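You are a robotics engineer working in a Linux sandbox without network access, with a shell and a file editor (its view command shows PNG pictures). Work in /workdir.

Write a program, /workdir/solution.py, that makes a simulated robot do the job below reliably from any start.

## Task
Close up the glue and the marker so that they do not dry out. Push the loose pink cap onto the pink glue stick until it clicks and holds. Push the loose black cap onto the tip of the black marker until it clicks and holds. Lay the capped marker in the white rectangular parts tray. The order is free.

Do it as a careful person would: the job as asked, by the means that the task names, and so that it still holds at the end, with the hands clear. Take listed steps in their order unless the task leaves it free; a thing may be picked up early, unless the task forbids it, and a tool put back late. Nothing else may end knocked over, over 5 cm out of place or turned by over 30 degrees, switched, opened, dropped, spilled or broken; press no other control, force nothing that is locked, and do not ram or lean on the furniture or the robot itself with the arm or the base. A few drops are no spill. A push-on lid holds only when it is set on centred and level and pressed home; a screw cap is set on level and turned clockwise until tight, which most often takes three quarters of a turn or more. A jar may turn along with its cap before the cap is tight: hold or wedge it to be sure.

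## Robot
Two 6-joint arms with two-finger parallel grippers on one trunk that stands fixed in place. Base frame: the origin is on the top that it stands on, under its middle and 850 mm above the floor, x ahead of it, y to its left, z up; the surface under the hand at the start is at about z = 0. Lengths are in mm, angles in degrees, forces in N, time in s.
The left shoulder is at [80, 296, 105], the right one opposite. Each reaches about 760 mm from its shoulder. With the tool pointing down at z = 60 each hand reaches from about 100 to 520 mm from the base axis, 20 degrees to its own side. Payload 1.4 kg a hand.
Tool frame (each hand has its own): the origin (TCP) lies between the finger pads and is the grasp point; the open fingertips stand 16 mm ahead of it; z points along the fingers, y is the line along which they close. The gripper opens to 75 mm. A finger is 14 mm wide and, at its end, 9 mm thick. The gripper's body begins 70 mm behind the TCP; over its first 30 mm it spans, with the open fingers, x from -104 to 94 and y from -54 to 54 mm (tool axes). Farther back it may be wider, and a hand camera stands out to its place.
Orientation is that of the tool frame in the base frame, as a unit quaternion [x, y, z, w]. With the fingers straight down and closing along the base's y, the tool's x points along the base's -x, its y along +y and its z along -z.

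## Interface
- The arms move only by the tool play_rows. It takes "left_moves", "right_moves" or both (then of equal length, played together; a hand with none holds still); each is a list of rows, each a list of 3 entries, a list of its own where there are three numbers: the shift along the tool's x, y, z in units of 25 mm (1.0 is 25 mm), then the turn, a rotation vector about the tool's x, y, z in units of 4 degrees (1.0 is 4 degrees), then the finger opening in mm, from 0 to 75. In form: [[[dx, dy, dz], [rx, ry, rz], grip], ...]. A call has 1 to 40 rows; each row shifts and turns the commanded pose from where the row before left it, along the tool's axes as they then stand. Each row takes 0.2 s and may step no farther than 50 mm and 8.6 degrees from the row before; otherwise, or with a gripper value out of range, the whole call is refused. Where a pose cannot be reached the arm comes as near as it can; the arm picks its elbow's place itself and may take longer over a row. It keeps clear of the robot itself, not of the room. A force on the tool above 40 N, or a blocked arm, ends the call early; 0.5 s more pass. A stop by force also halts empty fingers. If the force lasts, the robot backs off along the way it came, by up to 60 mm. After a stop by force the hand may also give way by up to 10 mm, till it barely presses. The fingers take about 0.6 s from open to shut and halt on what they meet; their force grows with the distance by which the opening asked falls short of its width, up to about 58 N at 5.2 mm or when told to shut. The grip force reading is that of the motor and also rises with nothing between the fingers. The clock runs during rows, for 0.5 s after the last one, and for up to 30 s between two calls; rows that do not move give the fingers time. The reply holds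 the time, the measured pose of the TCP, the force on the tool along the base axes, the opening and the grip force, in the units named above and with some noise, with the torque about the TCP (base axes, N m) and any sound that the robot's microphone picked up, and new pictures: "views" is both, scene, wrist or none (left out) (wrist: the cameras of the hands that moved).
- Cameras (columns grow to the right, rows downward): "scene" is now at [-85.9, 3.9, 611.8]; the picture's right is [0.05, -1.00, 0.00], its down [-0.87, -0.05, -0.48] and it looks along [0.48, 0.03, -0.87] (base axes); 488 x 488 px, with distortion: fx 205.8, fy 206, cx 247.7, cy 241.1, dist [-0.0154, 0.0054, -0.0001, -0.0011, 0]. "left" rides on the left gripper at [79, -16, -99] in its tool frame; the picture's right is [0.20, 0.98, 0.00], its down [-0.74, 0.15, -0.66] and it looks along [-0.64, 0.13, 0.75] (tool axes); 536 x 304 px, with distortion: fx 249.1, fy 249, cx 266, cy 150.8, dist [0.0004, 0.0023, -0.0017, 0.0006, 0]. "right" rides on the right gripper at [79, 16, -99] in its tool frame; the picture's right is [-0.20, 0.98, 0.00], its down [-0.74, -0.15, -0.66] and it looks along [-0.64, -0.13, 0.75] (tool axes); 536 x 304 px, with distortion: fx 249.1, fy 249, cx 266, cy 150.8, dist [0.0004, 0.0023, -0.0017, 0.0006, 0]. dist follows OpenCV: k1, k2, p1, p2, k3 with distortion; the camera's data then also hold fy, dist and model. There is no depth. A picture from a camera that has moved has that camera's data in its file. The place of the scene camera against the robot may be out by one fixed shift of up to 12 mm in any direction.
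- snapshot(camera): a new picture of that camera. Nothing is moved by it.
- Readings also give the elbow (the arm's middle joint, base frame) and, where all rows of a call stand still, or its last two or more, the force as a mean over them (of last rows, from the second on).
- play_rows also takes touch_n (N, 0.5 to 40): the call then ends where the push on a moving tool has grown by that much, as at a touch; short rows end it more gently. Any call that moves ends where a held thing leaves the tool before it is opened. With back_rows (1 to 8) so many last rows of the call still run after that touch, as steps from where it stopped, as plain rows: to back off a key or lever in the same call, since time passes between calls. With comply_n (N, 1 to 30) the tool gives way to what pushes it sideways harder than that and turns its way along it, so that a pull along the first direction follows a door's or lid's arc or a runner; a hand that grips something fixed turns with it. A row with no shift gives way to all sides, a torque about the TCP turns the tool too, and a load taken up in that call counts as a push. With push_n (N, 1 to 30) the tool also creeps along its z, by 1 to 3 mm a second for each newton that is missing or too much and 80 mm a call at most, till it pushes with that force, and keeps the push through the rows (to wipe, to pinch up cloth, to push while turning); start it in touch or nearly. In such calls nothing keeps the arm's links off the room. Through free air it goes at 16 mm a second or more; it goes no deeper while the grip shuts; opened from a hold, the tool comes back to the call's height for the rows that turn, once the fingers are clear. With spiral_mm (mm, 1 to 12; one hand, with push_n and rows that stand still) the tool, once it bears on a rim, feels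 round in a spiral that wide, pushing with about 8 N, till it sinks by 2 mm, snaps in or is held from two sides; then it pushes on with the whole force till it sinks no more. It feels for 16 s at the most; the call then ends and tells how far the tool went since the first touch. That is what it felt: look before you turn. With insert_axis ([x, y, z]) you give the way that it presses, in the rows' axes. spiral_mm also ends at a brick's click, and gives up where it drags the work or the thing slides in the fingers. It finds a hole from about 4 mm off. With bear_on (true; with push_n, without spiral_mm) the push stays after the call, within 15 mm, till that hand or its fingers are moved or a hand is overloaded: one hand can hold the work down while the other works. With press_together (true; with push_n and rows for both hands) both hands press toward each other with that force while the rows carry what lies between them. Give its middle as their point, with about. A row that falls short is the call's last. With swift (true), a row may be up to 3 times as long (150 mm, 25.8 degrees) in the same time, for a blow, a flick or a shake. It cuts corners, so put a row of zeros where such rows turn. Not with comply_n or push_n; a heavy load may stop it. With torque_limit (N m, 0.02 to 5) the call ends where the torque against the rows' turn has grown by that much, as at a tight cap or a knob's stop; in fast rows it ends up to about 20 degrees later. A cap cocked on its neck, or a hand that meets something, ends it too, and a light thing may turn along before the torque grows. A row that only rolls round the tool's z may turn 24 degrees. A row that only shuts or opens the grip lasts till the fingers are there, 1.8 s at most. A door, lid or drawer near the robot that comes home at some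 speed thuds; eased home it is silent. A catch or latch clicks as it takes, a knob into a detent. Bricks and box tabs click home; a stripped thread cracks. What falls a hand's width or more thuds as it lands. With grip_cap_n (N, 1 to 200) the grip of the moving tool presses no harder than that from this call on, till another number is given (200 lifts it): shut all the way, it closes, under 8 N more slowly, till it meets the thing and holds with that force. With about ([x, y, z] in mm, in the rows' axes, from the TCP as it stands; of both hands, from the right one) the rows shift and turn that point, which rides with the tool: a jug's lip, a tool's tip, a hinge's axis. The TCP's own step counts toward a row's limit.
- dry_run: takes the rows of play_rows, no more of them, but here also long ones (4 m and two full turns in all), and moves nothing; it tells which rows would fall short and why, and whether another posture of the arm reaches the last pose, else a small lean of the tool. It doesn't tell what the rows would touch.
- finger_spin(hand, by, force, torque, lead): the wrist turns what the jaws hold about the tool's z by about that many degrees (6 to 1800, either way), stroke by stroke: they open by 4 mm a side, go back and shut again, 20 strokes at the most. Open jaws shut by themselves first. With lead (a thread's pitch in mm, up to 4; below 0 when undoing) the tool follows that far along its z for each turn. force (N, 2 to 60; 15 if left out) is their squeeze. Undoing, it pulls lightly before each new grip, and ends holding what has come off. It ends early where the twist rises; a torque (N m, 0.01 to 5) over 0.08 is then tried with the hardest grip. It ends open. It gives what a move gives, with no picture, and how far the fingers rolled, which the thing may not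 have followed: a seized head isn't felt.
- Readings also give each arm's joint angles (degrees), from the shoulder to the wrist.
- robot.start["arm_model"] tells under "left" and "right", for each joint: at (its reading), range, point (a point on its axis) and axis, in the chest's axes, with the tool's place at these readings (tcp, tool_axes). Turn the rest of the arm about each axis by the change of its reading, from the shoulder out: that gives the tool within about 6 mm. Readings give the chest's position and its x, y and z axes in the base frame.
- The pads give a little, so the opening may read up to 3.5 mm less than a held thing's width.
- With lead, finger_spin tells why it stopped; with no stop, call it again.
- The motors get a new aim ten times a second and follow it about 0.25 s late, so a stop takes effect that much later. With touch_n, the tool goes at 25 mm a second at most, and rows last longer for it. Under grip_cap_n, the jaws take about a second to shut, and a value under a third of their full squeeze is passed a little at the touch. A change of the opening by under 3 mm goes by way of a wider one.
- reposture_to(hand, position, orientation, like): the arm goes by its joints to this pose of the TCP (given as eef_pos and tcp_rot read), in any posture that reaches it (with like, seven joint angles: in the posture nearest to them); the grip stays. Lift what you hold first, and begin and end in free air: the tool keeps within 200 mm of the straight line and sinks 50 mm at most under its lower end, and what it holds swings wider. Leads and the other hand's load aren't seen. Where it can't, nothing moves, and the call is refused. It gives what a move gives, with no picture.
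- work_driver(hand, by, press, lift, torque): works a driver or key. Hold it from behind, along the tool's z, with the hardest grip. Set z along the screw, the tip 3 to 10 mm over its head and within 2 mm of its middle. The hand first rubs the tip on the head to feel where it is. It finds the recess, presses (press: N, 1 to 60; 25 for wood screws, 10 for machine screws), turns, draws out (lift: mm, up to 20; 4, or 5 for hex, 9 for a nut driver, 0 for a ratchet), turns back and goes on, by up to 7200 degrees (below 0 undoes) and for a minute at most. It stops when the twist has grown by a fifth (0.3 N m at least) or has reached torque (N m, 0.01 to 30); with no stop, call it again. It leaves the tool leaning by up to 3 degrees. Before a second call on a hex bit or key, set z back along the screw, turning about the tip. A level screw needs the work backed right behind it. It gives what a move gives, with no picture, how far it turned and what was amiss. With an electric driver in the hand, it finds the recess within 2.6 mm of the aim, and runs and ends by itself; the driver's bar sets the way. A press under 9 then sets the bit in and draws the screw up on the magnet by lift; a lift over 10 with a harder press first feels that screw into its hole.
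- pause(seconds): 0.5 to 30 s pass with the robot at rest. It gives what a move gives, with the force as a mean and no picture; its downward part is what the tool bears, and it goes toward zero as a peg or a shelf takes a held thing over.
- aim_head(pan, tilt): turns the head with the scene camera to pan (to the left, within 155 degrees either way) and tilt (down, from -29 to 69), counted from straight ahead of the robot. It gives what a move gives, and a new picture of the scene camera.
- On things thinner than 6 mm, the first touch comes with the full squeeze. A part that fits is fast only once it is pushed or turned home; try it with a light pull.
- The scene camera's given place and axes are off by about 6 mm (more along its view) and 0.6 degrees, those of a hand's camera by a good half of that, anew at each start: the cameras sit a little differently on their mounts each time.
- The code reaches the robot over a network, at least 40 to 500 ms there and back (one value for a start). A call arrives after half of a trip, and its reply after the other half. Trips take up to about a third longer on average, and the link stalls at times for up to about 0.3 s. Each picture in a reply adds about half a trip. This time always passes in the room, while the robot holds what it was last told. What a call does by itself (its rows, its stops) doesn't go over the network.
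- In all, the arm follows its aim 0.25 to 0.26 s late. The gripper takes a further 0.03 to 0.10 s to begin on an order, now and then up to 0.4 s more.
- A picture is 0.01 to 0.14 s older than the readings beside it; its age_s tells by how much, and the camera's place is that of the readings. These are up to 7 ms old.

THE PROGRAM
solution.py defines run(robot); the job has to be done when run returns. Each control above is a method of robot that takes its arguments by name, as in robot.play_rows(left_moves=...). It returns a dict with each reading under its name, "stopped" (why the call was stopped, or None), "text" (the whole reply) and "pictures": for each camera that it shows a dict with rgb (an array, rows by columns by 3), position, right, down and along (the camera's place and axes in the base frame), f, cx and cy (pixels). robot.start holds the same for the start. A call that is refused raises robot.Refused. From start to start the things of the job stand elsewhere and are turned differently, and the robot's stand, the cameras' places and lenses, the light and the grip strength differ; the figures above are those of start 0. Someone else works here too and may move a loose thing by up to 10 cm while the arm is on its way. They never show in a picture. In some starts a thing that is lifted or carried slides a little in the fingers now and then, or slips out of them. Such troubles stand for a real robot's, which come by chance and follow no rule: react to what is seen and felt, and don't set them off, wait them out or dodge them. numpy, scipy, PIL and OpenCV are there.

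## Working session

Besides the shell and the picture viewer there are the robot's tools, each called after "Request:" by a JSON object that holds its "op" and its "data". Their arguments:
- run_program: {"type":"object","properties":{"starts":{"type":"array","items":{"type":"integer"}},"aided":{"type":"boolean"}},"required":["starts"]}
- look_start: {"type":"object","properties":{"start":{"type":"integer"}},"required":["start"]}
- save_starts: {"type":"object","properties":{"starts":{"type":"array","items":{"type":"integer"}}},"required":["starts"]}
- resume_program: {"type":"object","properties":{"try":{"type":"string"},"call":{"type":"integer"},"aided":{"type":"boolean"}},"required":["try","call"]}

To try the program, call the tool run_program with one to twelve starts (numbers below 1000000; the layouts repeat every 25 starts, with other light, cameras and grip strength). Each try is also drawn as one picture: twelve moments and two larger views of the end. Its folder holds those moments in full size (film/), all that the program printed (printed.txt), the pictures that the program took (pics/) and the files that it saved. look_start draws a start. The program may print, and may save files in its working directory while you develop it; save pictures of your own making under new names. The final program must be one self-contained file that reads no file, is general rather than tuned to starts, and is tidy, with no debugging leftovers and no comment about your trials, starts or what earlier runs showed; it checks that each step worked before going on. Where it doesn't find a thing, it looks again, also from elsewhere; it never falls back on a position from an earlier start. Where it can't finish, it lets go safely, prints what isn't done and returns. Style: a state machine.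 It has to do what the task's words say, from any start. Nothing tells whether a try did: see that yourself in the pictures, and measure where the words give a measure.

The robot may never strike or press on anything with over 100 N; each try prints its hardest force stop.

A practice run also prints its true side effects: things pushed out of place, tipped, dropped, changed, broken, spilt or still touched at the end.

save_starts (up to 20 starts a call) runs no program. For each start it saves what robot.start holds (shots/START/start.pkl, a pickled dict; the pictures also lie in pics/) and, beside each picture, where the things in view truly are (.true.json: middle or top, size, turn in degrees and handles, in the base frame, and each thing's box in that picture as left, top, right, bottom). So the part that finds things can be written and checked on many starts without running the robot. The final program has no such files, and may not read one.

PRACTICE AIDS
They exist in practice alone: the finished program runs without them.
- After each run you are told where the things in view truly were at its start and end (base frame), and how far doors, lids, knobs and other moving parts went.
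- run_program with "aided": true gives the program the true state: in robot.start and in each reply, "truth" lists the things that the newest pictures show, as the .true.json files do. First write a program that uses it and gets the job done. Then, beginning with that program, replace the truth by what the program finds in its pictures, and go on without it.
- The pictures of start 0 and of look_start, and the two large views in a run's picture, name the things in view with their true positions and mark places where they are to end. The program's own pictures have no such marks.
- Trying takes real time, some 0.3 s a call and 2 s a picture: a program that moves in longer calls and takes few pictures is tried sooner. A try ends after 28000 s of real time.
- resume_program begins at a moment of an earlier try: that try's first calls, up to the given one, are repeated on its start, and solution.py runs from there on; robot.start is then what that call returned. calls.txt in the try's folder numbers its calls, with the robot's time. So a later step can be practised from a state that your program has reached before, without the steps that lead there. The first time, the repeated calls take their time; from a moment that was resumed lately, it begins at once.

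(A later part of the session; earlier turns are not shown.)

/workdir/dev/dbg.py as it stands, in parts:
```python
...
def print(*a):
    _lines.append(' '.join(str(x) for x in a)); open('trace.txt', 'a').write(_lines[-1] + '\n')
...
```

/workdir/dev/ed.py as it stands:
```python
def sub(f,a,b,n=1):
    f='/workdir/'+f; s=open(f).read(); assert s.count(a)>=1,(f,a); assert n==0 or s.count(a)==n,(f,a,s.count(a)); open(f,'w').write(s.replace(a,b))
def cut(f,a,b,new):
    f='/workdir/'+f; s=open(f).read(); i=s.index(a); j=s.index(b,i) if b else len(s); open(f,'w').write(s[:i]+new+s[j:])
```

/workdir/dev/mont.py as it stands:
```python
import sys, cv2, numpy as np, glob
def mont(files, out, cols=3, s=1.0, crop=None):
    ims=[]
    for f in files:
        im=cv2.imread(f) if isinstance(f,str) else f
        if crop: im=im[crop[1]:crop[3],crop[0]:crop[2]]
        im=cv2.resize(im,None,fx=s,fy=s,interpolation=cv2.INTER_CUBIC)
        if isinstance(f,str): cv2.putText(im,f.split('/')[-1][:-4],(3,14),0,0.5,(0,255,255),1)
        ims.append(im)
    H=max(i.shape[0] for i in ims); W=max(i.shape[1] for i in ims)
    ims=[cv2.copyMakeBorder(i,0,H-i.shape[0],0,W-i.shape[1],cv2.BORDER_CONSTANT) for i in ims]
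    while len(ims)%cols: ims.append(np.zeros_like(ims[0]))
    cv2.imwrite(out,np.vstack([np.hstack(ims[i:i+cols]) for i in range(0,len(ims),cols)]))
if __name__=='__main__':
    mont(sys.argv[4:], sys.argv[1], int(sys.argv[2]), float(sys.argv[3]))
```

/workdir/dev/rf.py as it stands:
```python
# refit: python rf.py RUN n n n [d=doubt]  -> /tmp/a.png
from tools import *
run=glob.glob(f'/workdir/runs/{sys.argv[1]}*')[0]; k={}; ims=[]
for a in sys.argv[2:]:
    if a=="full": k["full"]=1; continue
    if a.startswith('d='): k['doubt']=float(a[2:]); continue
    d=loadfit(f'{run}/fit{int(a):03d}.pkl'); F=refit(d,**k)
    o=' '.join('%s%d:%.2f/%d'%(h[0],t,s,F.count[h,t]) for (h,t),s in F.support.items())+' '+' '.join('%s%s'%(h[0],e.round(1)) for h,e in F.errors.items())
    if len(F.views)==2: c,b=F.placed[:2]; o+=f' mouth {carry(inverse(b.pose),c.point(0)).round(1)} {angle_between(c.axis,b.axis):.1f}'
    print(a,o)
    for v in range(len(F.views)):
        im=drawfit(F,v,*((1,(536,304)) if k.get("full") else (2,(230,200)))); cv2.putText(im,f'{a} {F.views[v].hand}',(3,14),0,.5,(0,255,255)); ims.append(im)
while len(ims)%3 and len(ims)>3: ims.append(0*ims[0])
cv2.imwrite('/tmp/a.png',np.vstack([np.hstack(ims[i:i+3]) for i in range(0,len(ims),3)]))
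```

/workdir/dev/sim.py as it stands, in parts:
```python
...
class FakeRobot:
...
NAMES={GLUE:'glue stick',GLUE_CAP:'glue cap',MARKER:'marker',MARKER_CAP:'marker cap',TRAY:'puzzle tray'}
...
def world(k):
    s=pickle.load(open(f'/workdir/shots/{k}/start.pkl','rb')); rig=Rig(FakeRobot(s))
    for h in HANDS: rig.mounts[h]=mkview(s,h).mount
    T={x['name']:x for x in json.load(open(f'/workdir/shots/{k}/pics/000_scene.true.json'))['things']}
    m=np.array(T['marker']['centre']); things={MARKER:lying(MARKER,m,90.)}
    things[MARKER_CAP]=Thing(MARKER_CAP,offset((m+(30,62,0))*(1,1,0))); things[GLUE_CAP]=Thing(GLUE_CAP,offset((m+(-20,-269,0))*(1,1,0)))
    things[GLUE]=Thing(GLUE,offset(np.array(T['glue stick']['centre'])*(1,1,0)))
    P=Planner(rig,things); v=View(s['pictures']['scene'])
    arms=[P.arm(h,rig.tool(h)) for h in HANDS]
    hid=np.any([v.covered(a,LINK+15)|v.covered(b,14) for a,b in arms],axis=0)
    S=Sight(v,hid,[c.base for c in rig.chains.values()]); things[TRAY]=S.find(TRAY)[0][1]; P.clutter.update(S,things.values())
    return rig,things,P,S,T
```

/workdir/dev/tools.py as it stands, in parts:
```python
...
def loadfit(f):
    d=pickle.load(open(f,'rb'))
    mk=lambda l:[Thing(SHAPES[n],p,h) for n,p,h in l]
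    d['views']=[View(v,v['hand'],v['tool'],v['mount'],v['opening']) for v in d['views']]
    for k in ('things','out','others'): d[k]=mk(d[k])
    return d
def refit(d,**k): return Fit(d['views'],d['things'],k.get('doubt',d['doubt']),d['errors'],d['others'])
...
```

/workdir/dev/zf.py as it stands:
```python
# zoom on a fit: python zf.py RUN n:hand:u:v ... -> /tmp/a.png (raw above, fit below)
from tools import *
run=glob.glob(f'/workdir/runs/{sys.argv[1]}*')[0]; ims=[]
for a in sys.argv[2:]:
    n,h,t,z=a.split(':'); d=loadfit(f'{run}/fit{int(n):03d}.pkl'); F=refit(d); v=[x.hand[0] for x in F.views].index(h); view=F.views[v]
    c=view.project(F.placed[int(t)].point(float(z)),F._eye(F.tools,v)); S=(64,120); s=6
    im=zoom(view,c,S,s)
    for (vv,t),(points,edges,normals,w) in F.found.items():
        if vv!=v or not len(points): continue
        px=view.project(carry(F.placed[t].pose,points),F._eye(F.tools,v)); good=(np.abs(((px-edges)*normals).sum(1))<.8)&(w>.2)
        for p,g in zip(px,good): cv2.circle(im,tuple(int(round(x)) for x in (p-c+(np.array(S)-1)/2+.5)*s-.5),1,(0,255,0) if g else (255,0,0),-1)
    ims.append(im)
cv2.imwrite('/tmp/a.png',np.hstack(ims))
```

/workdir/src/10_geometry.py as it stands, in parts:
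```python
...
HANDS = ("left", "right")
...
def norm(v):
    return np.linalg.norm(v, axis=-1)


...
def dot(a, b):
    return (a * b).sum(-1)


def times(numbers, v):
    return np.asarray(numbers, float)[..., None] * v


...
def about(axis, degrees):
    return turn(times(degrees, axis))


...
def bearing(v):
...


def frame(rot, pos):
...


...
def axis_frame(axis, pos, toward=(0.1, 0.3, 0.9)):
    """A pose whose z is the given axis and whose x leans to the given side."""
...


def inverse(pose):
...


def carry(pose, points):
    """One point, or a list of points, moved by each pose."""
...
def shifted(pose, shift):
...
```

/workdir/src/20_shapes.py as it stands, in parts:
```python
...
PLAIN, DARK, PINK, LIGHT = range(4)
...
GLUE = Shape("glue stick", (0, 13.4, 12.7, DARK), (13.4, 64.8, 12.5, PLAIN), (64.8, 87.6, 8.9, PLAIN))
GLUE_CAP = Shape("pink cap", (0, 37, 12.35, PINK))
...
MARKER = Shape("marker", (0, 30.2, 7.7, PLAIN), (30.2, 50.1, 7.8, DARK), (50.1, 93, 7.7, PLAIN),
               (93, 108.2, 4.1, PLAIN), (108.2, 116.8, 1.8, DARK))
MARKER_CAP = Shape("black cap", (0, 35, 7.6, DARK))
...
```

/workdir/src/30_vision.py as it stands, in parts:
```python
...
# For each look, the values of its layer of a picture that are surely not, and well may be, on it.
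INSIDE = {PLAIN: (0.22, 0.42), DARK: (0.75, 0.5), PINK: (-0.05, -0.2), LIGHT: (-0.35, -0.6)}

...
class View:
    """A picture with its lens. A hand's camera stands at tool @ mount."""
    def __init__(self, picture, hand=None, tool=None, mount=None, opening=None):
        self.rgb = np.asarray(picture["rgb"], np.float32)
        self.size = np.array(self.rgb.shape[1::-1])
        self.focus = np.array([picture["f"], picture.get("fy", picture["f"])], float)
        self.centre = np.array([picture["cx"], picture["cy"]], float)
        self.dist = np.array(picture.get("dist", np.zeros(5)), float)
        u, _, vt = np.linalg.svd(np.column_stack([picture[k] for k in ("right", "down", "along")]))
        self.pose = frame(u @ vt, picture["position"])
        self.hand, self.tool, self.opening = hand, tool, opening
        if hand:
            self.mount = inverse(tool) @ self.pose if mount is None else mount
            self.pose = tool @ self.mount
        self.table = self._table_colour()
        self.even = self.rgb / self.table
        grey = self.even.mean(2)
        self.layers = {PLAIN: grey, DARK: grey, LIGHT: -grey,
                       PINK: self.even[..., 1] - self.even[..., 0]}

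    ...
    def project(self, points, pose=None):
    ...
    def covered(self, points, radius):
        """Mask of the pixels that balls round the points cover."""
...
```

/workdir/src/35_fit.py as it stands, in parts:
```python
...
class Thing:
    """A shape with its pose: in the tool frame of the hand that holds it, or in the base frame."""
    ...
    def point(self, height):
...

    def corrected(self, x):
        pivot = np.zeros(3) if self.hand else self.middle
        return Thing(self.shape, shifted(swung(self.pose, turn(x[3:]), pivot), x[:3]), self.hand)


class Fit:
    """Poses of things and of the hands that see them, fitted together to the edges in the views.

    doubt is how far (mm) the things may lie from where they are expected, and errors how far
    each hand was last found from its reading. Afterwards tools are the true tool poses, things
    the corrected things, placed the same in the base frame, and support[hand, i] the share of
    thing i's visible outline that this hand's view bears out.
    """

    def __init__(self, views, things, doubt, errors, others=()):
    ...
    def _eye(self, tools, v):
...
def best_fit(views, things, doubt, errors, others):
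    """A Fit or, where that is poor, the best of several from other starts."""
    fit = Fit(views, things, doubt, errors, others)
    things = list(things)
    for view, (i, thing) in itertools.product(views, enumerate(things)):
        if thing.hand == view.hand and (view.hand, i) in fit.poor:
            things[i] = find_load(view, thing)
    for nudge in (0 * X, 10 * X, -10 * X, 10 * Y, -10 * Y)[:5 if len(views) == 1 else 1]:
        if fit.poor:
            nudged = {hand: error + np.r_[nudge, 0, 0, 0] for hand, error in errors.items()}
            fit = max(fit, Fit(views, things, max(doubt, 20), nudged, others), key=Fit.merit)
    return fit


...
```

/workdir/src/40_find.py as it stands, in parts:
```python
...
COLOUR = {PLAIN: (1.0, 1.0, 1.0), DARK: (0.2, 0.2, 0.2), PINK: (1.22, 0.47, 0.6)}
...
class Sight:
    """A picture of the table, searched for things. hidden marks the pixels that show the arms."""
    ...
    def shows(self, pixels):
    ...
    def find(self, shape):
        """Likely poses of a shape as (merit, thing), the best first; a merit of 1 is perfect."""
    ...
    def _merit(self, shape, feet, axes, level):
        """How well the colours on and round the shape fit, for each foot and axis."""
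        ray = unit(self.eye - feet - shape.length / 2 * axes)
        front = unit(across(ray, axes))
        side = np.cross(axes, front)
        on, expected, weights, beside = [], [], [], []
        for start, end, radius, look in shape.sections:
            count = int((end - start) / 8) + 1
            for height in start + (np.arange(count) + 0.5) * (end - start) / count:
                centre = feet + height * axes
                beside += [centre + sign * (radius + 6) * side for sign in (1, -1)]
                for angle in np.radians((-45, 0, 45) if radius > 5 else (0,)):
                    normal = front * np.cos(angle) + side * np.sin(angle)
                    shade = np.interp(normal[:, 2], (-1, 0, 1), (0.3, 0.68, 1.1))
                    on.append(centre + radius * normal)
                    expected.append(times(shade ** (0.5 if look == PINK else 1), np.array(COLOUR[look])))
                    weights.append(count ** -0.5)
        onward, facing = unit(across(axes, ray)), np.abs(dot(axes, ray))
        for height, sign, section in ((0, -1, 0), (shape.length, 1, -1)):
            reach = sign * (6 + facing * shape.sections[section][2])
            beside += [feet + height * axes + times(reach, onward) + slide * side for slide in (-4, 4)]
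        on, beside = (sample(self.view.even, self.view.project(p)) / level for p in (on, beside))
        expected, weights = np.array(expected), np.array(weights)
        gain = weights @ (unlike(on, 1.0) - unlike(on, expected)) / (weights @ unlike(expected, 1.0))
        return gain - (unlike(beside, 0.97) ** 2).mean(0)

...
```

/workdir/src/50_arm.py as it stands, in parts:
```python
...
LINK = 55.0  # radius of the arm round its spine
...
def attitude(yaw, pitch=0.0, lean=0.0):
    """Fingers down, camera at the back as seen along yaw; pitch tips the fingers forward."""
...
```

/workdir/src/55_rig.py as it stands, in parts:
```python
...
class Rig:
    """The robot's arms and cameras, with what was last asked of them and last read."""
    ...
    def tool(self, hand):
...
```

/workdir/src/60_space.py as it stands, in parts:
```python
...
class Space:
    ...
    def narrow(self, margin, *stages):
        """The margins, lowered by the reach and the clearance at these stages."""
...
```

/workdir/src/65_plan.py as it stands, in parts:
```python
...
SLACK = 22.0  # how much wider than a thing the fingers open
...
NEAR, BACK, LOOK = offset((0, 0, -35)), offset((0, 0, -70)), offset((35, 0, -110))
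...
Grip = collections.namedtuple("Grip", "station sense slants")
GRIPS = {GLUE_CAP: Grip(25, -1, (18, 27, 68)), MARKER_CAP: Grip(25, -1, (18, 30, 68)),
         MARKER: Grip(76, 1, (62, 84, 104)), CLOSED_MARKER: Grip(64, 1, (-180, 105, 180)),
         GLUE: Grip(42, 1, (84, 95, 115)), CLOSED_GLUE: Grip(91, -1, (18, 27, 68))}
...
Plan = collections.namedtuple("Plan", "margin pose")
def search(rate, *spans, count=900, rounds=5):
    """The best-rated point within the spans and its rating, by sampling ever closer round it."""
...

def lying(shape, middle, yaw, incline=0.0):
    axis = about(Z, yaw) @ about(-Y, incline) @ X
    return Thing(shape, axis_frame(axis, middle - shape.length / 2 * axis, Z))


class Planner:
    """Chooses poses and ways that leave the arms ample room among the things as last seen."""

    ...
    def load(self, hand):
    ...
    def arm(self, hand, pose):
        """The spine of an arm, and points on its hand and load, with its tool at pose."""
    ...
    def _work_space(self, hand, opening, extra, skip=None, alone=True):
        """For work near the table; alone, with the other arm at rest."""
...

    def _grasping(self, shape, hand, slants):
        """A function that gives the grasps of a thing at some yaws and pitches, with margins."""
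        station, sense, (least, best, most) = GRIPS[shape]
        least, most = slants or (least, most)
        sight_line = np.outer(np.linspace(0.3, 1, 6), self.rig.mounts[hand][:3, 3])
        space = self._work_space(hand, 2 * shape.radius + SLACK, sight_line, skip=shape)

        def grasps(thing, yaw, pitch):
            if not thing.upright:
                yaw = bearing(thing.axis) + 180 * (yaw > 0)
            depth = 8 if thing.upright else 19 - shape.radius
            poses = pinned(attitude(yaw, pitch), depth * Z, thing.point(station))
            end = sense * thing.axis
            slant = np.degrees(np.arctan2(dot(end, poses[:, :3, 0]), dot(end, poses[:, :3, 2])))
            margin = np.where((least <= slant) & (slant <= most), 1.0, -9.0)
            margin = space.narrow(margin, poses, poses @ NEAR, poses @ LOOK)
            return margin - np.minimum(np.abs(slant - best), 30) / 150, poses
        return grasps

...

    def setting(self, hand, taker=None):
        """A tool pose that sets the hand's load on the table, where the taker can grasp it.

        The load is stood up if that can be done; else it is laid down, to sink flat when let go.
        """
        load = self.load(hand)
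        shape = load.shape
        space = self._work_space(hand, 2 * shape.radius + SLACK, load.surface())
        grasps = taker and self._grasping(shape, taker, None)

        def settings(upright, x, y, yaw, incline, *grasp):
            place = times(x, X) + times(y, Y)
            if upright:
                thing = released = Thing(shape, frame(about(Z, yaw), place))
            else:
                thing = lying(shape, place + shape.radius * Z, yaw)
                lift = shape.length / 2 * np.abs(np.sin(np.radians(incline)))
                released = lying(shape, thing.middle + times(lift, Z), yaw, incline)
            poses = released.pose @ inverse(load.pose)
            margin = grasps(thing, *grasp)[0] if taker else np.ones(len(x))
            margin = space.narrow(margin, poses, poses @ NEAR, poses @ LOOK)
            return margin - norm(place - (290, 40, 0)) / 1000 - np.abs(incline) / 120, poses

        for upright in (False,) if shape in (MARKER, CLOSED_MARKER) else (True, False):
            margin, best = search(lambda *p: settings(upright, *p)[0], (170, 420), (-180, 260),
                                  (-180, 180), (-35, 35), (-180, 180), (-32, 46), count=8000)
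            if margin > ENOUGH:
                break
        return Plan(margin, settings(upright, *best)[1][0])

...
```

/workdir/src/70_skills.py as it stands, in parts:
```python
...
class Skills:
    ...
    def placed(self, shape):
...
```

```bash
cd /workdir/dev; python rf.py 018_start6 full 53 59 64 68 72 73; grep -n "scene\|^  found" ../runs/018_start6/trace.txt | tail -12 | cut -c1-420
```

```text
53 r0:0.00/0 r[-0.5  0.1 -0.3 -0.   0.1  0. ]
59 r0:0.50/38 r[23.3 14.5  0.8  0.4  5.8 -1.2]
64 r0:0.75/57 r[23.  14.5  1.2  0.2  6.  -2. ]
68 r0:0.71/54 r[20.5 11.  -6.1 -1.7  5.4 -0.7]
72 r0:0.70/53 r[12.9  8.  -7.4 -1.2  5.4 -0.3]
73 r0:0.94/45 r[0. 0. 0. 0. 0. 0.]
5:  found scene [('tray', 1.01, [552.0, 138.0, 6.0], [0.0, 0.0, 1.0]), ('black cap', 0.96, [325.0, 186.0, 18.0], [0.0, 0.0, 1.0]), ('glue stick', 0.76, [307.0, -34.0, 44.0], [0.0, 0.0, 1.0]), ('marker', 0.68, [292.0, 121.0, 8.0], [0.0, 1.0, 0.0]), ('pink cap', 0.44, [290.0, -152.0, 18.0], [0.0, 0.0, 1.0])]
6:  found scene [('tray', 1.01, [552.0, 138.0, 6.0], [0.0, 0.0, 1.0]), ('black cap', 0.96, [325.0, 186.0, 18.0], [0.0, 0.0, 1.0]), ('glue stick', 0.76, [307.0, -34.0, 44.0], [0.0, 0.0, 1.0]), ('marker', 0.68, [292.0, 121.0, 8.0], [0.0, 1.0, 0.0]), ('pink cap', 0.54, [288.0, -152.0, 18.0], [0.0, 0.0, 1.0])]
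7:  found scene [('tray', 1.01, [552.0, 138.0, 6.0], [0.0, 0.0, 1.0]), ('black cap', 0.96, [325.0, 186.0, 18.0], [0.0, 0.0, 1.0]), ('glue stick', 0.76, [307.0, -34.0, 44.0], [0.0, 0.0, 1.0]), ('marker', 0.68, [292.0, 121.0, 8.0], [0.0, 1.0, 0.0]), ('pink cap', 0.54, [288.0, -152.0, 18.0], [0.0, 0.0, 1.0])]
8:  found left [('tray', 1.01, [552.0, 138.0, 6.0], [0.0, 0.0, 1.0]), ('black cap', 0.96, [325.0, 186.0, 18.0], [0.0, 0.0, 1.0]), ('glue stick', 0.76, [307.0, -34.0, 44.0], [0.0, 0.0, 1.0]), ('marker', 0.68, [292.0, 121.0, 8.0], [0.0, 1.0, 0.0]), ('pink cap', 0.64, [278.0, -159.0, 18.0], [0.0, 0.0, 1.0])]
9:  found right [('tray', 1.01, [552.0, 138.0, 6.0], [0.0, 0.0, 1.0]), ('black cap', 0.96, [325.0, 186.0, 18.0], [0.0, 0.0, 1.0]), ('glue stick', 0.76, [307.0, -34.0, 44.0], [0.0, 0.0, 1.0]), ('marker', 0.68, [292.0, 121.0, 8.0], [0.0, 1.0, 0.0]), ('pink cap', 0.64, [278.0, -159.0, 18.0], [0.0, 0.0, 1.0])]
158:  found scene [('tray', 1.12, [555.0, 138.0, 6.0], [0.0, 0.0, 1.0]), ('glue stick', 0.83, [307.0, -34.0, 44.0], [0.0, 0.0, 1.0]), ('pink cap', 0.7, [278.0, -159.0, 18.0], [0.0, 0.0, 1.0])]
253:  found scene [('tray', 0.89, [552.0, 138.0, 6.0], [0.0, 0.0, 1.0]), ('capped marker', 0.86, [566.0, 141.0, 8.0], [-0.6, -0.8, -0.0]), ('glue stick', 0.85, [307.0, -34.0, 44.0], [0.0, 0.0, 1.0])]
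254:  found scene [('tray', 0.89, [552.0, 138.0, 6.0], [0.0, 0.0, 1.0]), ('capped marker', 0.86, [566.0, 141.0, 8.0], [-0.6, -0.8, -0.0]), ('glue stick', 0.85, [307.0, -34.0, 44.0], [0.0, 0.0, 1.0])]
255:  found scene [('tray', 0.89, [552.0, 138.0, 6.0], [0.0, 0.0, 1.0]), ('capped marker', 0.86, [566.0, 141.0, 8.0], [-0.6, -0.8, -0.0]), ('glue stick', 0.85, [307.0, -34.0, 44.0], [0.0, 0.0, 1.0])]
256:  found left [('tray', 0.89, [552.0, 138.0, 6.0], [0.0, 0.0, 1.0]), ('capped marker', 0.86, [566.0, 141.0, 8.0], [-0.6, -0.8, -0.0]), ('glue stick', 0.85, [307.0, -34.0, 44.0], [0.0, 0.0, 1.0]), ('pink cap', 0.37, [276.0, -149.0, 12.0], [0.4, -0.9, 0.0])]
257:  found right [('tray', 0.89, [552.0, 138.0, 6.0], [0.0, 0.0, 1.0]), ('capped marker', 0.86, [566.0, 141.0, 8.0], [-0.6, -0.8, -0.0]), ('glue stick', 0.85, [307.0, -34.0, 44.0], [0.0, 0.0, 1.0]), ('pink cap', 0.69, [303.0, -99.0, 18.0], [0.0, 0.0, 1.0])]
321:  found scene [('tray', 0.89, [552.0, 138.0, 6.0], [0.0, 0.0, 1.0]), ('capped marker', 0.86, [566.0, 141.0, 8.0], [-0.6, -0.8, -0.0]), ('capped glue stick', 0.73, [311.0, -37.0, 52.0], [0.0, 0.0, 1.0])]
```

View /tmp/a.png

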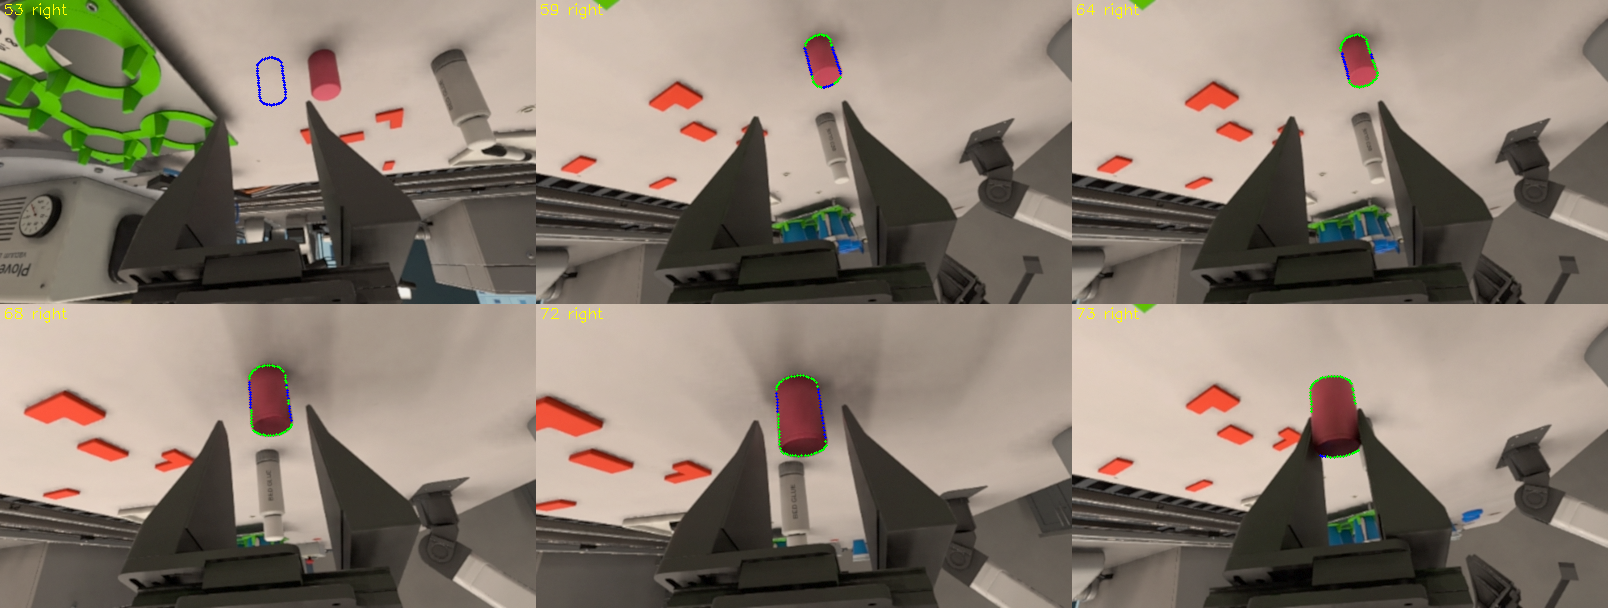

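```bash
cd /workdir/dev; cat > t35.py <<'E'
from tools import *
d=loadfit('/workdir/runs/018_start6/fit072.pkl'); v=d['views'][0]
print(v.table); print(v.even[110,238:256].T); print(v.even[110,274:294].T)
d=loadfit('/workdir/runs/018_start4/fit026.pkl'); v2=d['views'][0]; F=refit(d); c=v2.project(F.placed[0].point(15),F._eye(F.tools,0)).astype(int); print(v2.table); print(v2.even[c[1],c[0]-30:c[0]-12].T)
import json
ims=[]
for f in sorted(glob.glob('/workdir/runs/018_start6/pics/*scene.png'))[1:]:
    im=cv2.imread(f); ims.append(cv2.resize(im[170:290,230:350],None,fx=3,fy=3,interpolation=cv2.INTER_CUBIC)); print(f[-13:],end=' ')
cv2.imwrite('/tmp/a.png',np.vstack([np.hstack(ims[:4]),np.hstack(ims[4:8])]))
E
python t35.py; sed -n 60,78p ../src/40_find.py
```

```text
[177.  158.  143.5]
[[0.82 0.84 0.8  0.7  0.67 0.67 0.68 0.69 0.68 0.68 0.69 0.68 0.68 0.68 0.68 0.67 0.67 0.66]
 [0.78 0.77 0.63 0.44 0.32 0.28 0.27 0.27 0.25 0.24 0.25 0.24 0.25 0.24 0.24 0.23 0.23 0.24]
 [0.79 0.77 0.65 0.45 0.36 0.33 0.33 0.33 0.32 0.3  0.32 0.31 0.31 0.3  0.3  0.3  0.3  0.29]]
[[0.51 0.49 0.49 0.49 0.48 0.47 0.46 0.46 0.45 0.44 0.43 0.43 0.42 0.46 0.53 0.53 0.54 0.54 0.54 0.55]
 [0.18 0.17 0.17 0.18 0.18 0.18 0.18 0.18 0.16 0.17 0.18 0.21 0.24 0.35 0.48 0.51 0.52 0.53 0.53 0.54]
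 [0.22 0.22 0.21 0.22 0.22 0.22 0.22 0.22 0.21 0.2  0.21 0.23 0.25 0.36 0.49 0.51 0.52 0.52 0.52 0.54]]
[154. 149. 150.]
[[0.9  0.89 0.89 0.89 0.89 0.93 0.8  0.62 0.64 0.65 0.66 0.66 0.68 0.69 0.71 0.71 0.7  0.72]
 [0.86 0.85 0.85 0.84 0.84 0.83 0.61 0.33 0.29 0.26 0.26 0.25 0.25 0.24 0.26 0.26 0.24 0.25]
 [0.86 0.85 0.85 0.84 0.83 0.83 0.63 0.37 0.34 0.33 0.32 0.32 0.33 0.32 0.33 0.34 0.32 0.33]]
009_scene.png 010_scene.png 014_scene.png 230_scene.png 335_scene.png 336_scene.png 339_scene.png 411_scene.png                 found.append((merit[i], Thing(shape, axis_frame(axes[i], feet[i]))))
        return sorted(found, key=lambda entry: -entry[0])

    def _blobs(self, look):
        """Cells at the middle of small dark or pink patches."""
        red, green, blue = np.moveaxis(self.plan, -1, 0)
        if look == PINK:
            mark = np.minimum(red - green, 4 * (blue - green)).clip(0, 1)
        else:
            mark = (1 - self.plan.max(2)).clip(0, 1)
        near = cv2.GaussianBlur(mark, (0, 0), 1.8)
        far = cv2.GaussianBlur(mark, (0, 0), 7)
        peak = (near - far) * self.open * (far < 0.4)
        cells = np.argwhere((peak >= cv2.dilate(peak, np.ones((5, 5)))) & (peak > 0.1))
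        return sorted(map(tuple, cells), key=lambda cell: far[cell] - peak[cell])[:30]

    def _merit(self, shape, feet, axes, level):
        """How well the colours on and round the shape fit, for each foot and axis."""
        ray = unit(self.eye - feet - shape.length / 2 * axes)
```

View /tmp/a.png

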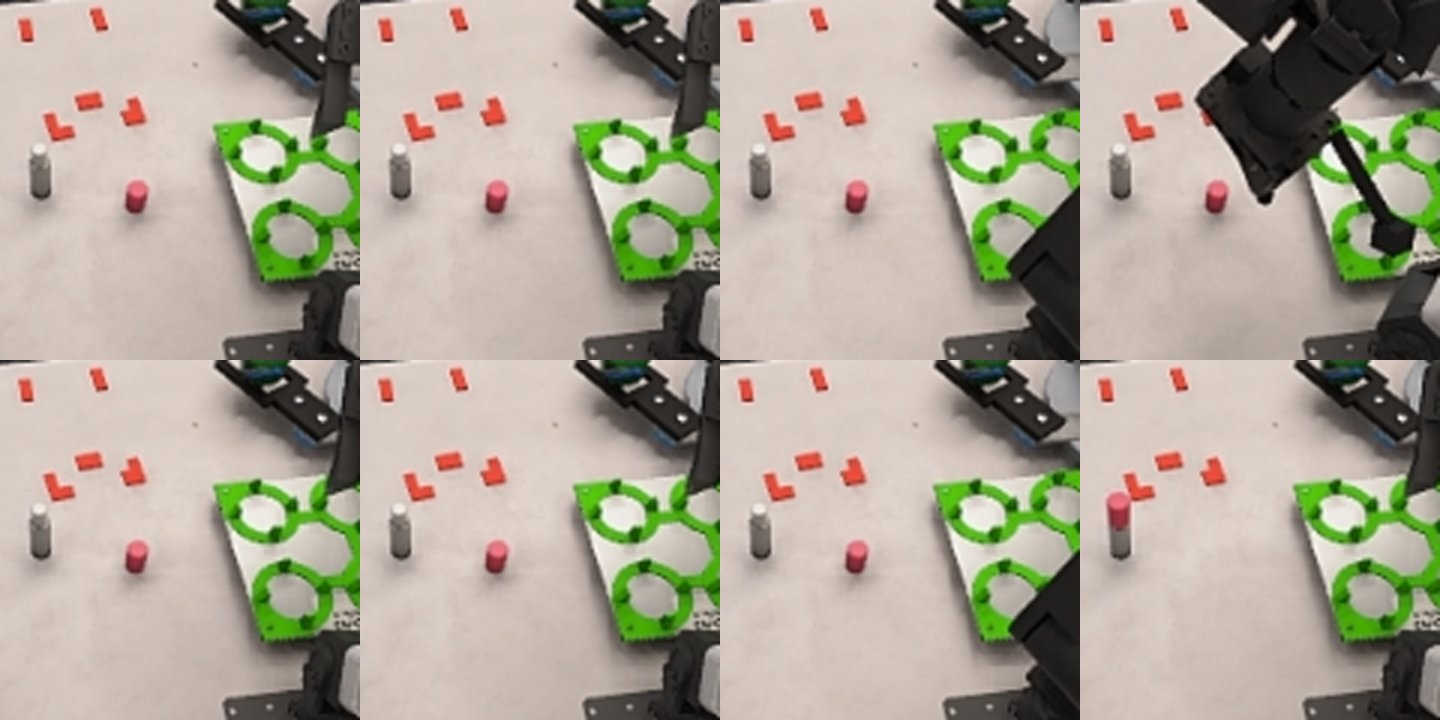

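```bash
cd /workdir/dev; cat > fb.py <<'E'
# finder bench: python fb.py shape... 
from sim import *
res={sh:[] for sh in (GLUE_CAP,MARKER_CAP,GLUE,MARKER)}
for k in range(int(sys.argv[1]),int(sys.argv[2])):
    s=pickle.load(open(f'/workdir/shots/{k}/start.pkl','rb')); rig=Rig(FakeRobot(s))
    T={x['name']:x for x in json.load(open(f'/workdir/shots/{k}/pics/000_scene.true.json'))['things']}
    P=Planner(rig,{}); v=View(s['pictures']['scene'])
    arms=[P.arm(h,rig.tool(h)) for h in HANDS]
    hid=np.any([v.covered(a,LINK+15)|v.covered(b,14) for a,b in arms],axis=0)
    S=Sight(v,hid,[c.base for c in rig.chains.values()])
    for sh in res:
        if NAMES[sh] not in T: continue
        c=np.array(T[NAMES[sh]]['centre'])
        if not S.shows(v.project(c+np.array([[0,0,0],[0,20,0],[0,-20,0],[20,0,0],[-20,0,0]]))).all(): continue
        f=S.find(sh); good=[(m,t) for m,t in f if norm(t.middle-c)<30]; bad=[m for m,t in f if norm(t.middle-c)>=30]
        up=[(m,t) for m,t in good if t.upright==(sh is not MARKER)]; other=[m for m,t in good if t.upright!=(sh is not MARKER)]
        if not up: print(k,sh.name,'missed'); continue
        res[sh].append((k,up[0][0],max(other+[0]),max(bad+[0]),*(up[0][1].middle-c)[:2]))
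for sh,r in res.items():
    r=np.array(r); print(sh.name,len(r),'merit',np.percentile(r[:,1],[0,10,50]),'otherposture margin',np.percentile(r[:,1]-r[:,2],[0,10,50]),'bad',np.percentile(r[:,3],[50,90,100]),'err mean',r[:,4:].mean(0),'max',norm(r[:,4:]).max(), 'worst',r[np.argsort(r[:,1])[:4],0])
E
export OMP_NUM_THREADS=1; time python fb.py 0 65; cat bench.py
```

```text
pink cap 41 merit [0.39 0.43 0.53] otherposture margin [0.1  0.17 0.21] bad [0. 0. 0.] err mean [ 7.29 -1.49] max 23.711148295853683 worst [ 6. 57. 31. 12.]
black cap 57 merit [0.6  0.69 0.79] otherposture margin [-0.01  0.    0.06] bad [0.49 0.64 0.67] err mean [3.29 2.77] max 20.75116809638667 worst [42. 37. 51. 16.]
glue stick 65 merit [0.34 0.43 0.57] otherposture margin [0.34 0.43 0.57] bad [0.39 0.47 0.49] err mean [-1.35  2.34] max 22.9834762179032 worst [20.  0.  3. 60.]
marker 65 merit [0.4  0.47 0.57] otherposture margin [0.4  0.47 0.57] bad [0.37 0.44 0.49] err mean [-0.22  1.14] max 22.118391418040805 worst [37. 57. 44. 18.]
# perturbation benchmark of first looks: python bench.py make RUN n.. | python bench.py
from tools import *
import os
def rel(F,i): # thing in the last view's tool frame
    return carry(inverse(F.tools[F.views[-1].hand]),F.placed[i].middle)
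B='/workdir/dev/bench.pkl'; cases=pickle.load(open(B,'rb')) if os.path.exists(B) else {}
def perturbed(d,rng,errs,things,s=1.):
    e={h:errs[h]+s*np.r_[rng.uniform(-17,17,2),rng.uniform(-6,6),rng.uniform(-2.5,2.5,3)]*(1 if len(d['views'])==1 else .6) for h in errs}
    th=[t if t.hand or (t.upright and t.shape is not TRAY) else t.corrected(np.r_[0,0,0,0,0,rng.uniform(-4,4)]) for t in things]
    return Fit(d['views'],th,30 if len(d['views'])==1 else 25,e,d['others'])
if len(sys.argv)>1 and sys.argv[1]=='make':
    run=glob.glob(f'/workdir/runs/{sys.argv[2]}*')[0]
    for n in sys.argv[3:]:
        f=f'{run}/fit{int(n):03d}.pkl'; d=loadfit(f); rng=np.random.default_rng(0); sc=lambda F:sum(F.count.values())
        best=refit(d)
        for i in range(8): best=max(best,perturbed(d,rng,best.errors,best.things,.6),key=sc)
        cases[f]=(best.errors,[t.pose for t in best.things],[rel(best,i) for i in range(len(best.things))]); print(f,best.support,best.errors)
    pickle.dump(cases,open(B,'wb'))
else:
    tot=0;N=0;t0=time.time()
    for f,(errs,poses,rels) in cases.items():
        d=loadfit(f); rng=np.random.default_rng(1); things=[Thing(t.shape,p,t.hand) for t,p in zip(d['things'],poses)]; o=[]
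        for i in range(8):
            F=perturbed(d,rng,errs,things); e=max(norm(rel(F,j)-r) for j,r in enumerate(rels)); o.append(f'{e:4.1f}'); tot+=e<3; N+=1
        print(f[14:17],f[-7:-4],things[0].shape.name[:6].ljust(6),len(d['views']),' '.join(o),flush=True)
    print(tot,'of',N,round(time.time()-t0))
real	1m38.482s
user	1m37.407s
sys	0m0.329s
```

```bash
cd /workdir/dev; python - <<'E'
from ed import *
sub('src/40_find.py','''                    expected.append(times(shade ** (0.5 if look == PINK else 1), np.array(COLOUR[look])))
''','''                    expected.append(times(shade, np.array(COLOUR[look])))
                    leeway.append(1.4 if look == PINK else 1.0)
''')
sub('src/40_find.py','''        on, expected, weights, beside = [], [], [], []
''','''        on, expected, leeway, weights, beside = [], [], [], [], []
''')
sub('src/40_find.py','''        expected, weights = np.array(expected), np.array(weights)
''','''        expected, leeway, weights = np.array(expected), np.array(leeway)[:, None], np.array(weights)
        expected = times((on.sum(-1) / expected.sum(-1)).clip(1 / leeway, leeway), expected)
''')
E
sed -i 's/res={sh:\[\] for sh in (GLUE_CAP,MARKER_CAP,GLUE,MARKER)}/res={sh:[] for sh in (GLUE_CAP,MARKER_CAP,GLUE,MARKER)[:int(sys.argv[3]) if len(sys.argv)>3 else 4]}/' fb.py
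export OMP_NUM_THREADS=1; time python fb.py 0 65 1; sed -n 76,104p ../src/40_find.py
```

```text
pink cap 41 merit [0.71 0.76 0.83] otherposture margin [0.13 0.18 0.27] bad [0. 0. 0.] err mean [ 3.34 -0.17] max 21.06158318965402 worst [44. 37. 18. 40.]
    def _merit(self, shape, feet, axes, level):
        """How well the colours on and round the shape fit, for each foot and axis."""
        ray = unit(self.eye - feet - shape.length / 2 * axes)
        front = unit(across(ray, axes))
        side = np.cross(axes, front)
        on, expected, leeway, weights, beside = [], [], [], [], []
        for start, end, radius, look in shape.sections:
            count = int((end - start) / 8) + 1
            for height in start + (np.arange(count) + 0.5) * (end - start) / count:
                centre = feet + height * axes
                beside += [centre + sign * (radius + 6) * side for sign in (1, -1)]
                for angle in np.radians((-45, 0, 45) if radius > 5 else (0,)):
                    normal = front * np.cos(angle) + side * np.sin(angle)
                    shade = np.interp(normal[:, 2], (-1, 0, 1), (0.3, 0.68, 1.1))
                    on.append(centre + radius * normal)
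                    expected.append(times(shade, np.array(COLOUR[look])))
                    leeway.append(1.4 if look == PINK else 1.0)
                    weights.append(count ** -0.5)
        onward, facing = unit(across(axes, ray)), np.abs(dot(axes, ray))
        for height, sign, section in ((0, -1, 0), (shape.length, 1, -1)):
            reach = sign * (6 + facing * shape.sections[section][2])
            beside += [feet + height * axes + times(reach, onward) + slide * side for slide in (-4, 4)]
        on, beside = (sample(self.view.even, self.view.project(p)) / level for p in (on, beside))
        expected, leeway, weights = np.array(expected), np.array(leeway)[:, None], np.array(weights)
        expected = times((on.sum(-1) / expected.sum(-1)).clip(1 / leeway, leeway), expected)
        gain = weights @ (unlike(on, 1.0) - unlike(on, expected)) / (weights @ unlike(expected, 1.0))
        return gain - (unlike(beside, 0.97) ** 2).mean(0)

    def _find_tray(self):
real	0m5.602s
user	0m5.348s
sys	0m0.249s
```

```bash
cd /workdir/dev; python - <<'E'
from ed import *
sub('src/40_find.py','leeway.append(1.4 if look == PINK else 1.0)','leeway.append(1.1 if look == PLAIN else 1.4)')
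E
export OMP_NUM_THREADS=1; python fb.py 0 65 > /tmp/o1 &
cat > t36.py <<'E'
from tools import *
# pink fits with different layers
import re
fs=[]
for tr in sorted(glob.glob('/workdir/runs/01[5678]_start*/trace.txt')):
    for l in open(tr):
        m=re.match(r"\s+fit (\d+) \[(.*?)\] (\S+)",l)
        if m and 'pink' in m[2] and m[3] in('4','6','7'): fs.append(tr[:-9]+'fit%03d.pkl'%int(m[1]))
fs=fs[::3]; print(len(fs))
for k in (1,.7,.5):
    R=[]
    for f in fs:
        d=loadfit(f)
        for v in d['views']: v.layers[PINK]=v.even[...,1]-k*v.even[...,0]
        INSIDE[PINK]=(-0.05+(1-k)*.7,-0.2+(1-k)*.5)
        F=refit(d); res=[]
        for (v,t),(points,edges,normals,w) in F.found.items():
            if F.placed[t].shape is GLUE_CAP and len(points)>20:
                px=F.views[v].project(carry(F.placed[t].pose,points),F._eye(F.tools,v)); r=((edges-px)*normals).sum(1); g=(w>.2)&(np.abs(r)<2)
                R.append((F.support[F.views[v].hand,t],r[g].mean(),r[g].std()))
    R=np.array(R); print(k,np.percentile(R[:,0],[0,10,50]),R[:,1].mean().round(2),R[:,2].mean().round(2))
E
python t36.py; wait; cat /tmp/o1
```

```text
33
1 [0.58 0.75 0.96] 0.13 0.28
0.7 [0.62 0.8  0.98] 0.15 0.31
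0.5 [0.64 0.78 0.93] 0.1 0.35
pink cap 41 merit [0.71 0.76 0.83] otherposture margin [0.13 0.18 0.27] bad [0. 0. 0.] err mean [ 3.34 -0.17] max 21.06158318965402 worst [44. 37. 18. 40.]
black cap 57 merit [0.71 0.79 0.88] otherposture margin [-0.06 -0.03  0.02] bad [0.57 0.72 0.74] err mean [3.12 2.56] max 20.75116809638667 worst [42. 37.  0. 16.]
glue stick 65 merit [0.5  0.56 0.64] otherposture margin [0.5  0.56 0.64] bad [0.74 0.79 0.83] err mean [-0.49  2.13] max 21.124265002289615 worst [20.  3.  1. 21.]
marker 65 merit [0.1  0.64 0.71] otherposture margin [0.1  0.64 0.71] bad [0.58 0.62 0.72] err mean [-0.94  0.94] max 27.1515417276912 worst [52. 37. 57. 44.]
```

```bash
cd /workdir/dev; python - <<'E'
from ed import *
sub('src/40_find.py','leeway.append(1.1 if look == PLAIN else 1.4)','leeway.append(1.4 if look == PINK else 1.0)')
E
cat > t37.py <<'E'
from tools import *
for n in (64,68,72):
  for k in (1,.7):
    d=loadfit(f'/workdir/runs/018_start6/fit0{n}.pkl'); rng=np.random.default_rng(0); o=[]
    for v in d['views']: v.layers[PINK]=v.even[...,1]-k*v.even[...,0]
    INSIDE[PINK]=(-0.05+(1-k)*.7,-0.2+(1-k)*.5)
    for i in range(6):
        e={'right':d['out_errors']['right']*(1,1,1,0,0,0)+np.r_[rng.normal(size=3)*8,rng.normal(size=3)*3]}
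        F=Fit(d['views'],d['out'],40,e,d['others']); o.append((F.support['right',0],F.errors['right'].round(1),carry(inverse(F.tools['right']),F.placed[0].middle).round(1)))
    print(n,k,[round(x[0],2) for x in o],max(o,key=lambda x:x[0]))
E
python t37.py; python zf.py 018_start6 68:r:0:18 72:r:0:18 73:r:0:18; python -c "
import pickle
d=pickle.load(open('/workdir/runs/018_start6/fit073.pkl','rb')); print(d['things'][0][1].round(2), d['out'][0][1].round(2), d['views'][0]['opening'])"
```

```text
64 1 [np.float64(0.59), np.float64(0.63), np.float64(0.99), np.float64(0.57), np.float64(0.74), np.float64(0.62)] (np.float64(0.9868421052631579), array([18.9, 14.8,  0.5, -0.9,  6.1, -1.8]), array([ -9.4,  17.2, 114. ]))
64 0.7 [np.float64(0.58), np.float64(0.79), np.float64(0.96), np.float64(0.59), np.float64(0.82), np.float64(0.63)] (np.float64(0.9605263157894737), array([19. , 13.7,  0.3, -0.3,  6.1, -1.6]), array([ -9.5,  17.3, 114.5]))
68 1 [np.float64(0.42), np.float64(0.41), np.float64(0.7), np.float64(0.62), np.float64(0.66), np.float64(0.51)] (np.float64(0.6973684210526315), array([16.5,  8.9, -6.1, -1.9,  5.4, -0.6]), array([-1.6,  2.6, 41.8]))
68 0.7 [np.float64(1.0), np.float64(0.95), np.float64(0.75), np.float64(0.95), np.float64(0.95), np.float64(0.92)] (np.float64(1.0), array([17.3, 13.1, -8.1, -4.1,  5.9, -0.8]), array([ 0.7,  3. , 37.8]))
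72 1 [np.float64(0.64), np.float64(0.66), np.float64(0.54), np.float64(0.55), np.float64(0.7), np.float64(0.61)] (np.float64(0.6973684210526315), array([10.3,  6.3, -7.3, -1.3,  5.2,  0.1]), array([ 3.2,  0.2, 16.1]))
72 0.7 [np.float64(1.0), np.float64(0.47), np.float64(0.91), np.float64(1.0), np.float64(0.59), np.float64(0.88)] (np.float64(1.0), array([10.6,  8.3, -8. , -3.9,  5.8, -1.2]), array([ 4.4,  0.5, 14.5]))
[[ 0.89 -0.   -0.46 11.74]
 [-0.   -1.    0.    0.  ]
 [-0.46  0.   -0.89 32.36]
 [ 0.    0.    0.    1.  ]] [[ 8.800e-01 -0.000e+00 -4.700e-01  1.251e+01]
 [ 0.000e+00 -1.000e+00  1.000e-02 -6.100e-01]
 [-4.700e-01 -1.000e-02 -8.800e-01  3.077e+01]
 [ 0.000e+00  0.000e+00  0.000e+00  1.000e+00]] 24.0
```

View /tmp/a.png

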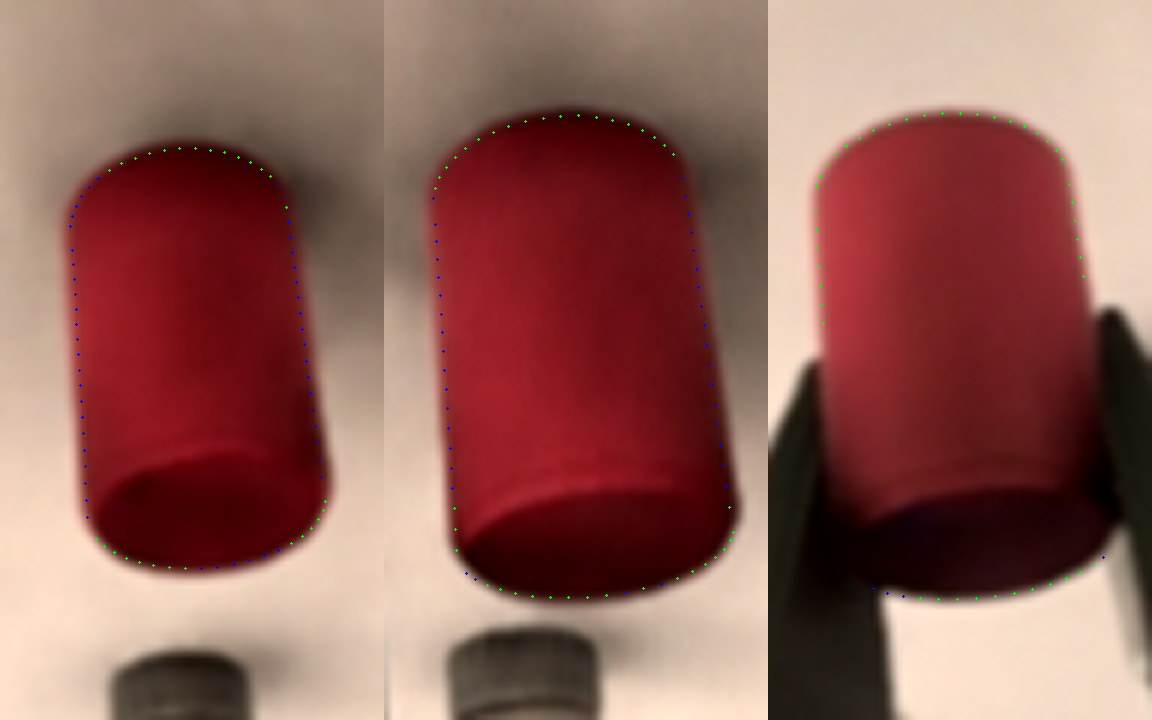

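```bash
cd /workdir/dev; python - <<'E'
from ed import *
sub('src/30_vision.py','PINK: self.even[..., 1] - self.even[..., 0]}','PINK: self.even[..., 1] - 0.7 * self.even[..., 0]}')
sub('src/30_vision.py','PINK: (-0.05, -0.2)','PINK: (0.16, -0.05)')
cut('src/35_fit.py','    for nudge in (0 * X','    return fit\n','''    starts = [(0 * X, max(doubt, 20))]
    if len(views) == 1:
        starts += [(0 * X, 2 * doubt)] * (doubt > 20)
        starts += [(10 * way, max(doubt, 20)) for way in (X, -X, Y, -Y)]
    for nudge, doubt in starts:
        if fit.poor:
            nudged = {hand: error + np.r_[nudge, 0, 0, 0] for hand, error in errors.items()}
            fit = max(fit, Fit(views, things, doubt, nudged, others), key=Fit.merit)
''')
# planning
f='src/65_plan.py'
sub(f,'''def lying(shape, middle, yaw, incline=0.0):
    axis = about(Z, yaw) @ about(-Y, incline) @ X
    return Thing(shape, axis_frame(axis, middle - shape.length / 2 * axis, Z))


''','''def slant(thing, tool):
    end = GRIPS[thing.shape].sense * thing.axis
    return np.degrees(np.arctan2(dot(end, tool[..., :3, 0]), dot(end, tool[..., :3, 2])))


''')
sub('src/35_fit.py','''class Fit:
''','''def lying(shape, middle, yaw, incline=0.0):
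    axis = about(Z, yaw) @ about(-Y, incline) @ X
    return Thing(shape, axis_frame(axis, middle - shape.length / 2 * axis, Z))


class Fit:
''')
sub('src/35_fit.py','''    def corrected(self, x):
''','''    def flipped(self):
        return Thing(self.shape, axis_frame(-self.axis, self.point(self.shape.length)), self.hand)

    def corrected(self, x):
''')
sub(f,'MARKER_CAP: Grip(25, -1, (18, 30, 68))','MARKER_CAP: Grip(25, -1, (18, 30, 78))')
cut(f,'    def _grasping','    def setting','''    def _grasping(self, shape, hand, usable=True):
        """A function that gives the grasps of a thing at some yaws and pitches, with margins.

        A usable grasp is one to work with. Any other only has to let the thing be laid down.
        """
        station, _, (least, best, most) = GRIPS[shape]
        sight_line = np.outer(np.linspace(0.3, 1, 6), self.rig.mounts[hand][:3, 3])
        space = self._work_space(hand, 2 * shape.radius + SLACK, sight_line, skip=shape)

        def grasps(thing, yaw, pitch):
            if thing.upright:
                depth, place = 8, thing.middle * (1, 1, 0) + station * Z
            else:
                yaw = bearing(thing.axis) + 180 * (yaw > 0)
                depth = (19 - pitch / 18 - shape.radius) / np.cos(np.radians(pitch))
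                place = thing.point(station)
            rot = attitude(yaw, pitch)
            poses = frame(rot, place - times(depth, rot[..., 2]))
            slants, margin = slant(thing, poses), np.ones(len(poses))
            if usable:
                margin[(slants < least) | (slants > most)] = -9
                cost = np.minimum(np.abs(slants - best), 30) / 150
            else:
                cost = np.abs(np.abs(slants) - 90) / 200
            return space.narrow(margin, poses, poses @ NEAR, poses @ LOOK) - cost, poses
        return grasps

    def grasp(self, thing, hand, usable=True, pitches=(-32, 46)):
        grasps = self._grasping(thing.shape, hand, usable)
        margin, best = search(lambda *p: grasps(thing, *p)[0], (-180, 180), pitches)
        return Plan(margin, grasps(thing, *best)[1][0])

''')
sub(f,'self._grasping(shape, taker, None)','self._grasping(shape, taker)')
sub(f,'''            poses = released.pose @ inverse(load.pose)
            margin = grasps''','''            poses = released.pose @ inverse(load.pose)
            sunk = (-carry(poses, space.points[space.low])[..., 2].min(1)).clip(0)
            poses = shifted(poses, times(sunk, Z))
            margin = grasps''')
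sub(f,'''(-180, 180), (-35, 35), (-180, 180), (-32, 46), count=8000)''','''(-180, 180), (-45, 45), (-180, 180), (-32, 46), count=8000)''')
E
python - <<'E'
import sys; sys.path.insert(0,'/workdir/dev')
from sim import *
rig,things,P,S,T=world(0)
for sh in (MARKER_CAP,GLUE_CAP):
  for (x,y) in ((250,0),(330,-60),(220,-120),(380,100)):
    o=f'{sh.name} {x} {y}'
    for yaw in range(0,360,30):
        th=lying(sh,np.array([x,y,sh.radius]),float(yaw)); things[sh]=th
        p=P.grasp(th,'right'); o+=f' {max(p.margin,0):.1f}/{slant(th,p.pose):.0f}' if p.margin>0 else '   --  '
    print(o)
E
```

```text
black cap 250 0   --     --     --     --     --   0.3/78 0.8/66   --     --     --   0.7/76 0.0/78
black cap 330 -60   --     --     --     --     --   0.3/70   --     --     --   0.1/58 0.5/78   --  
black cap 220 -120   --     --     --     --   0.3/78 0.6/78 0.8/66   --     --   0.2/67   --   0.1/78
black cap 380 100   --     --     --     --     --     --     --     --     --     --     --     --  
pink cap 250 0   --     --     --     --     --   0.2/68 0.8/65   --     --     --   0.7/64   --  
pink cap 330 -60   --     --     --     --     --   0.3/67   --     --     --   0.1/58 0.3/68   --  
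pink cap 220 -120   --     --     --     --     --   0.5/68 0.8/66   --     --   0.2/65 0.4/67 0.0/68
pink cap 380 100   --     --     --     --     --     --     --     --     --     --     --     --  
```

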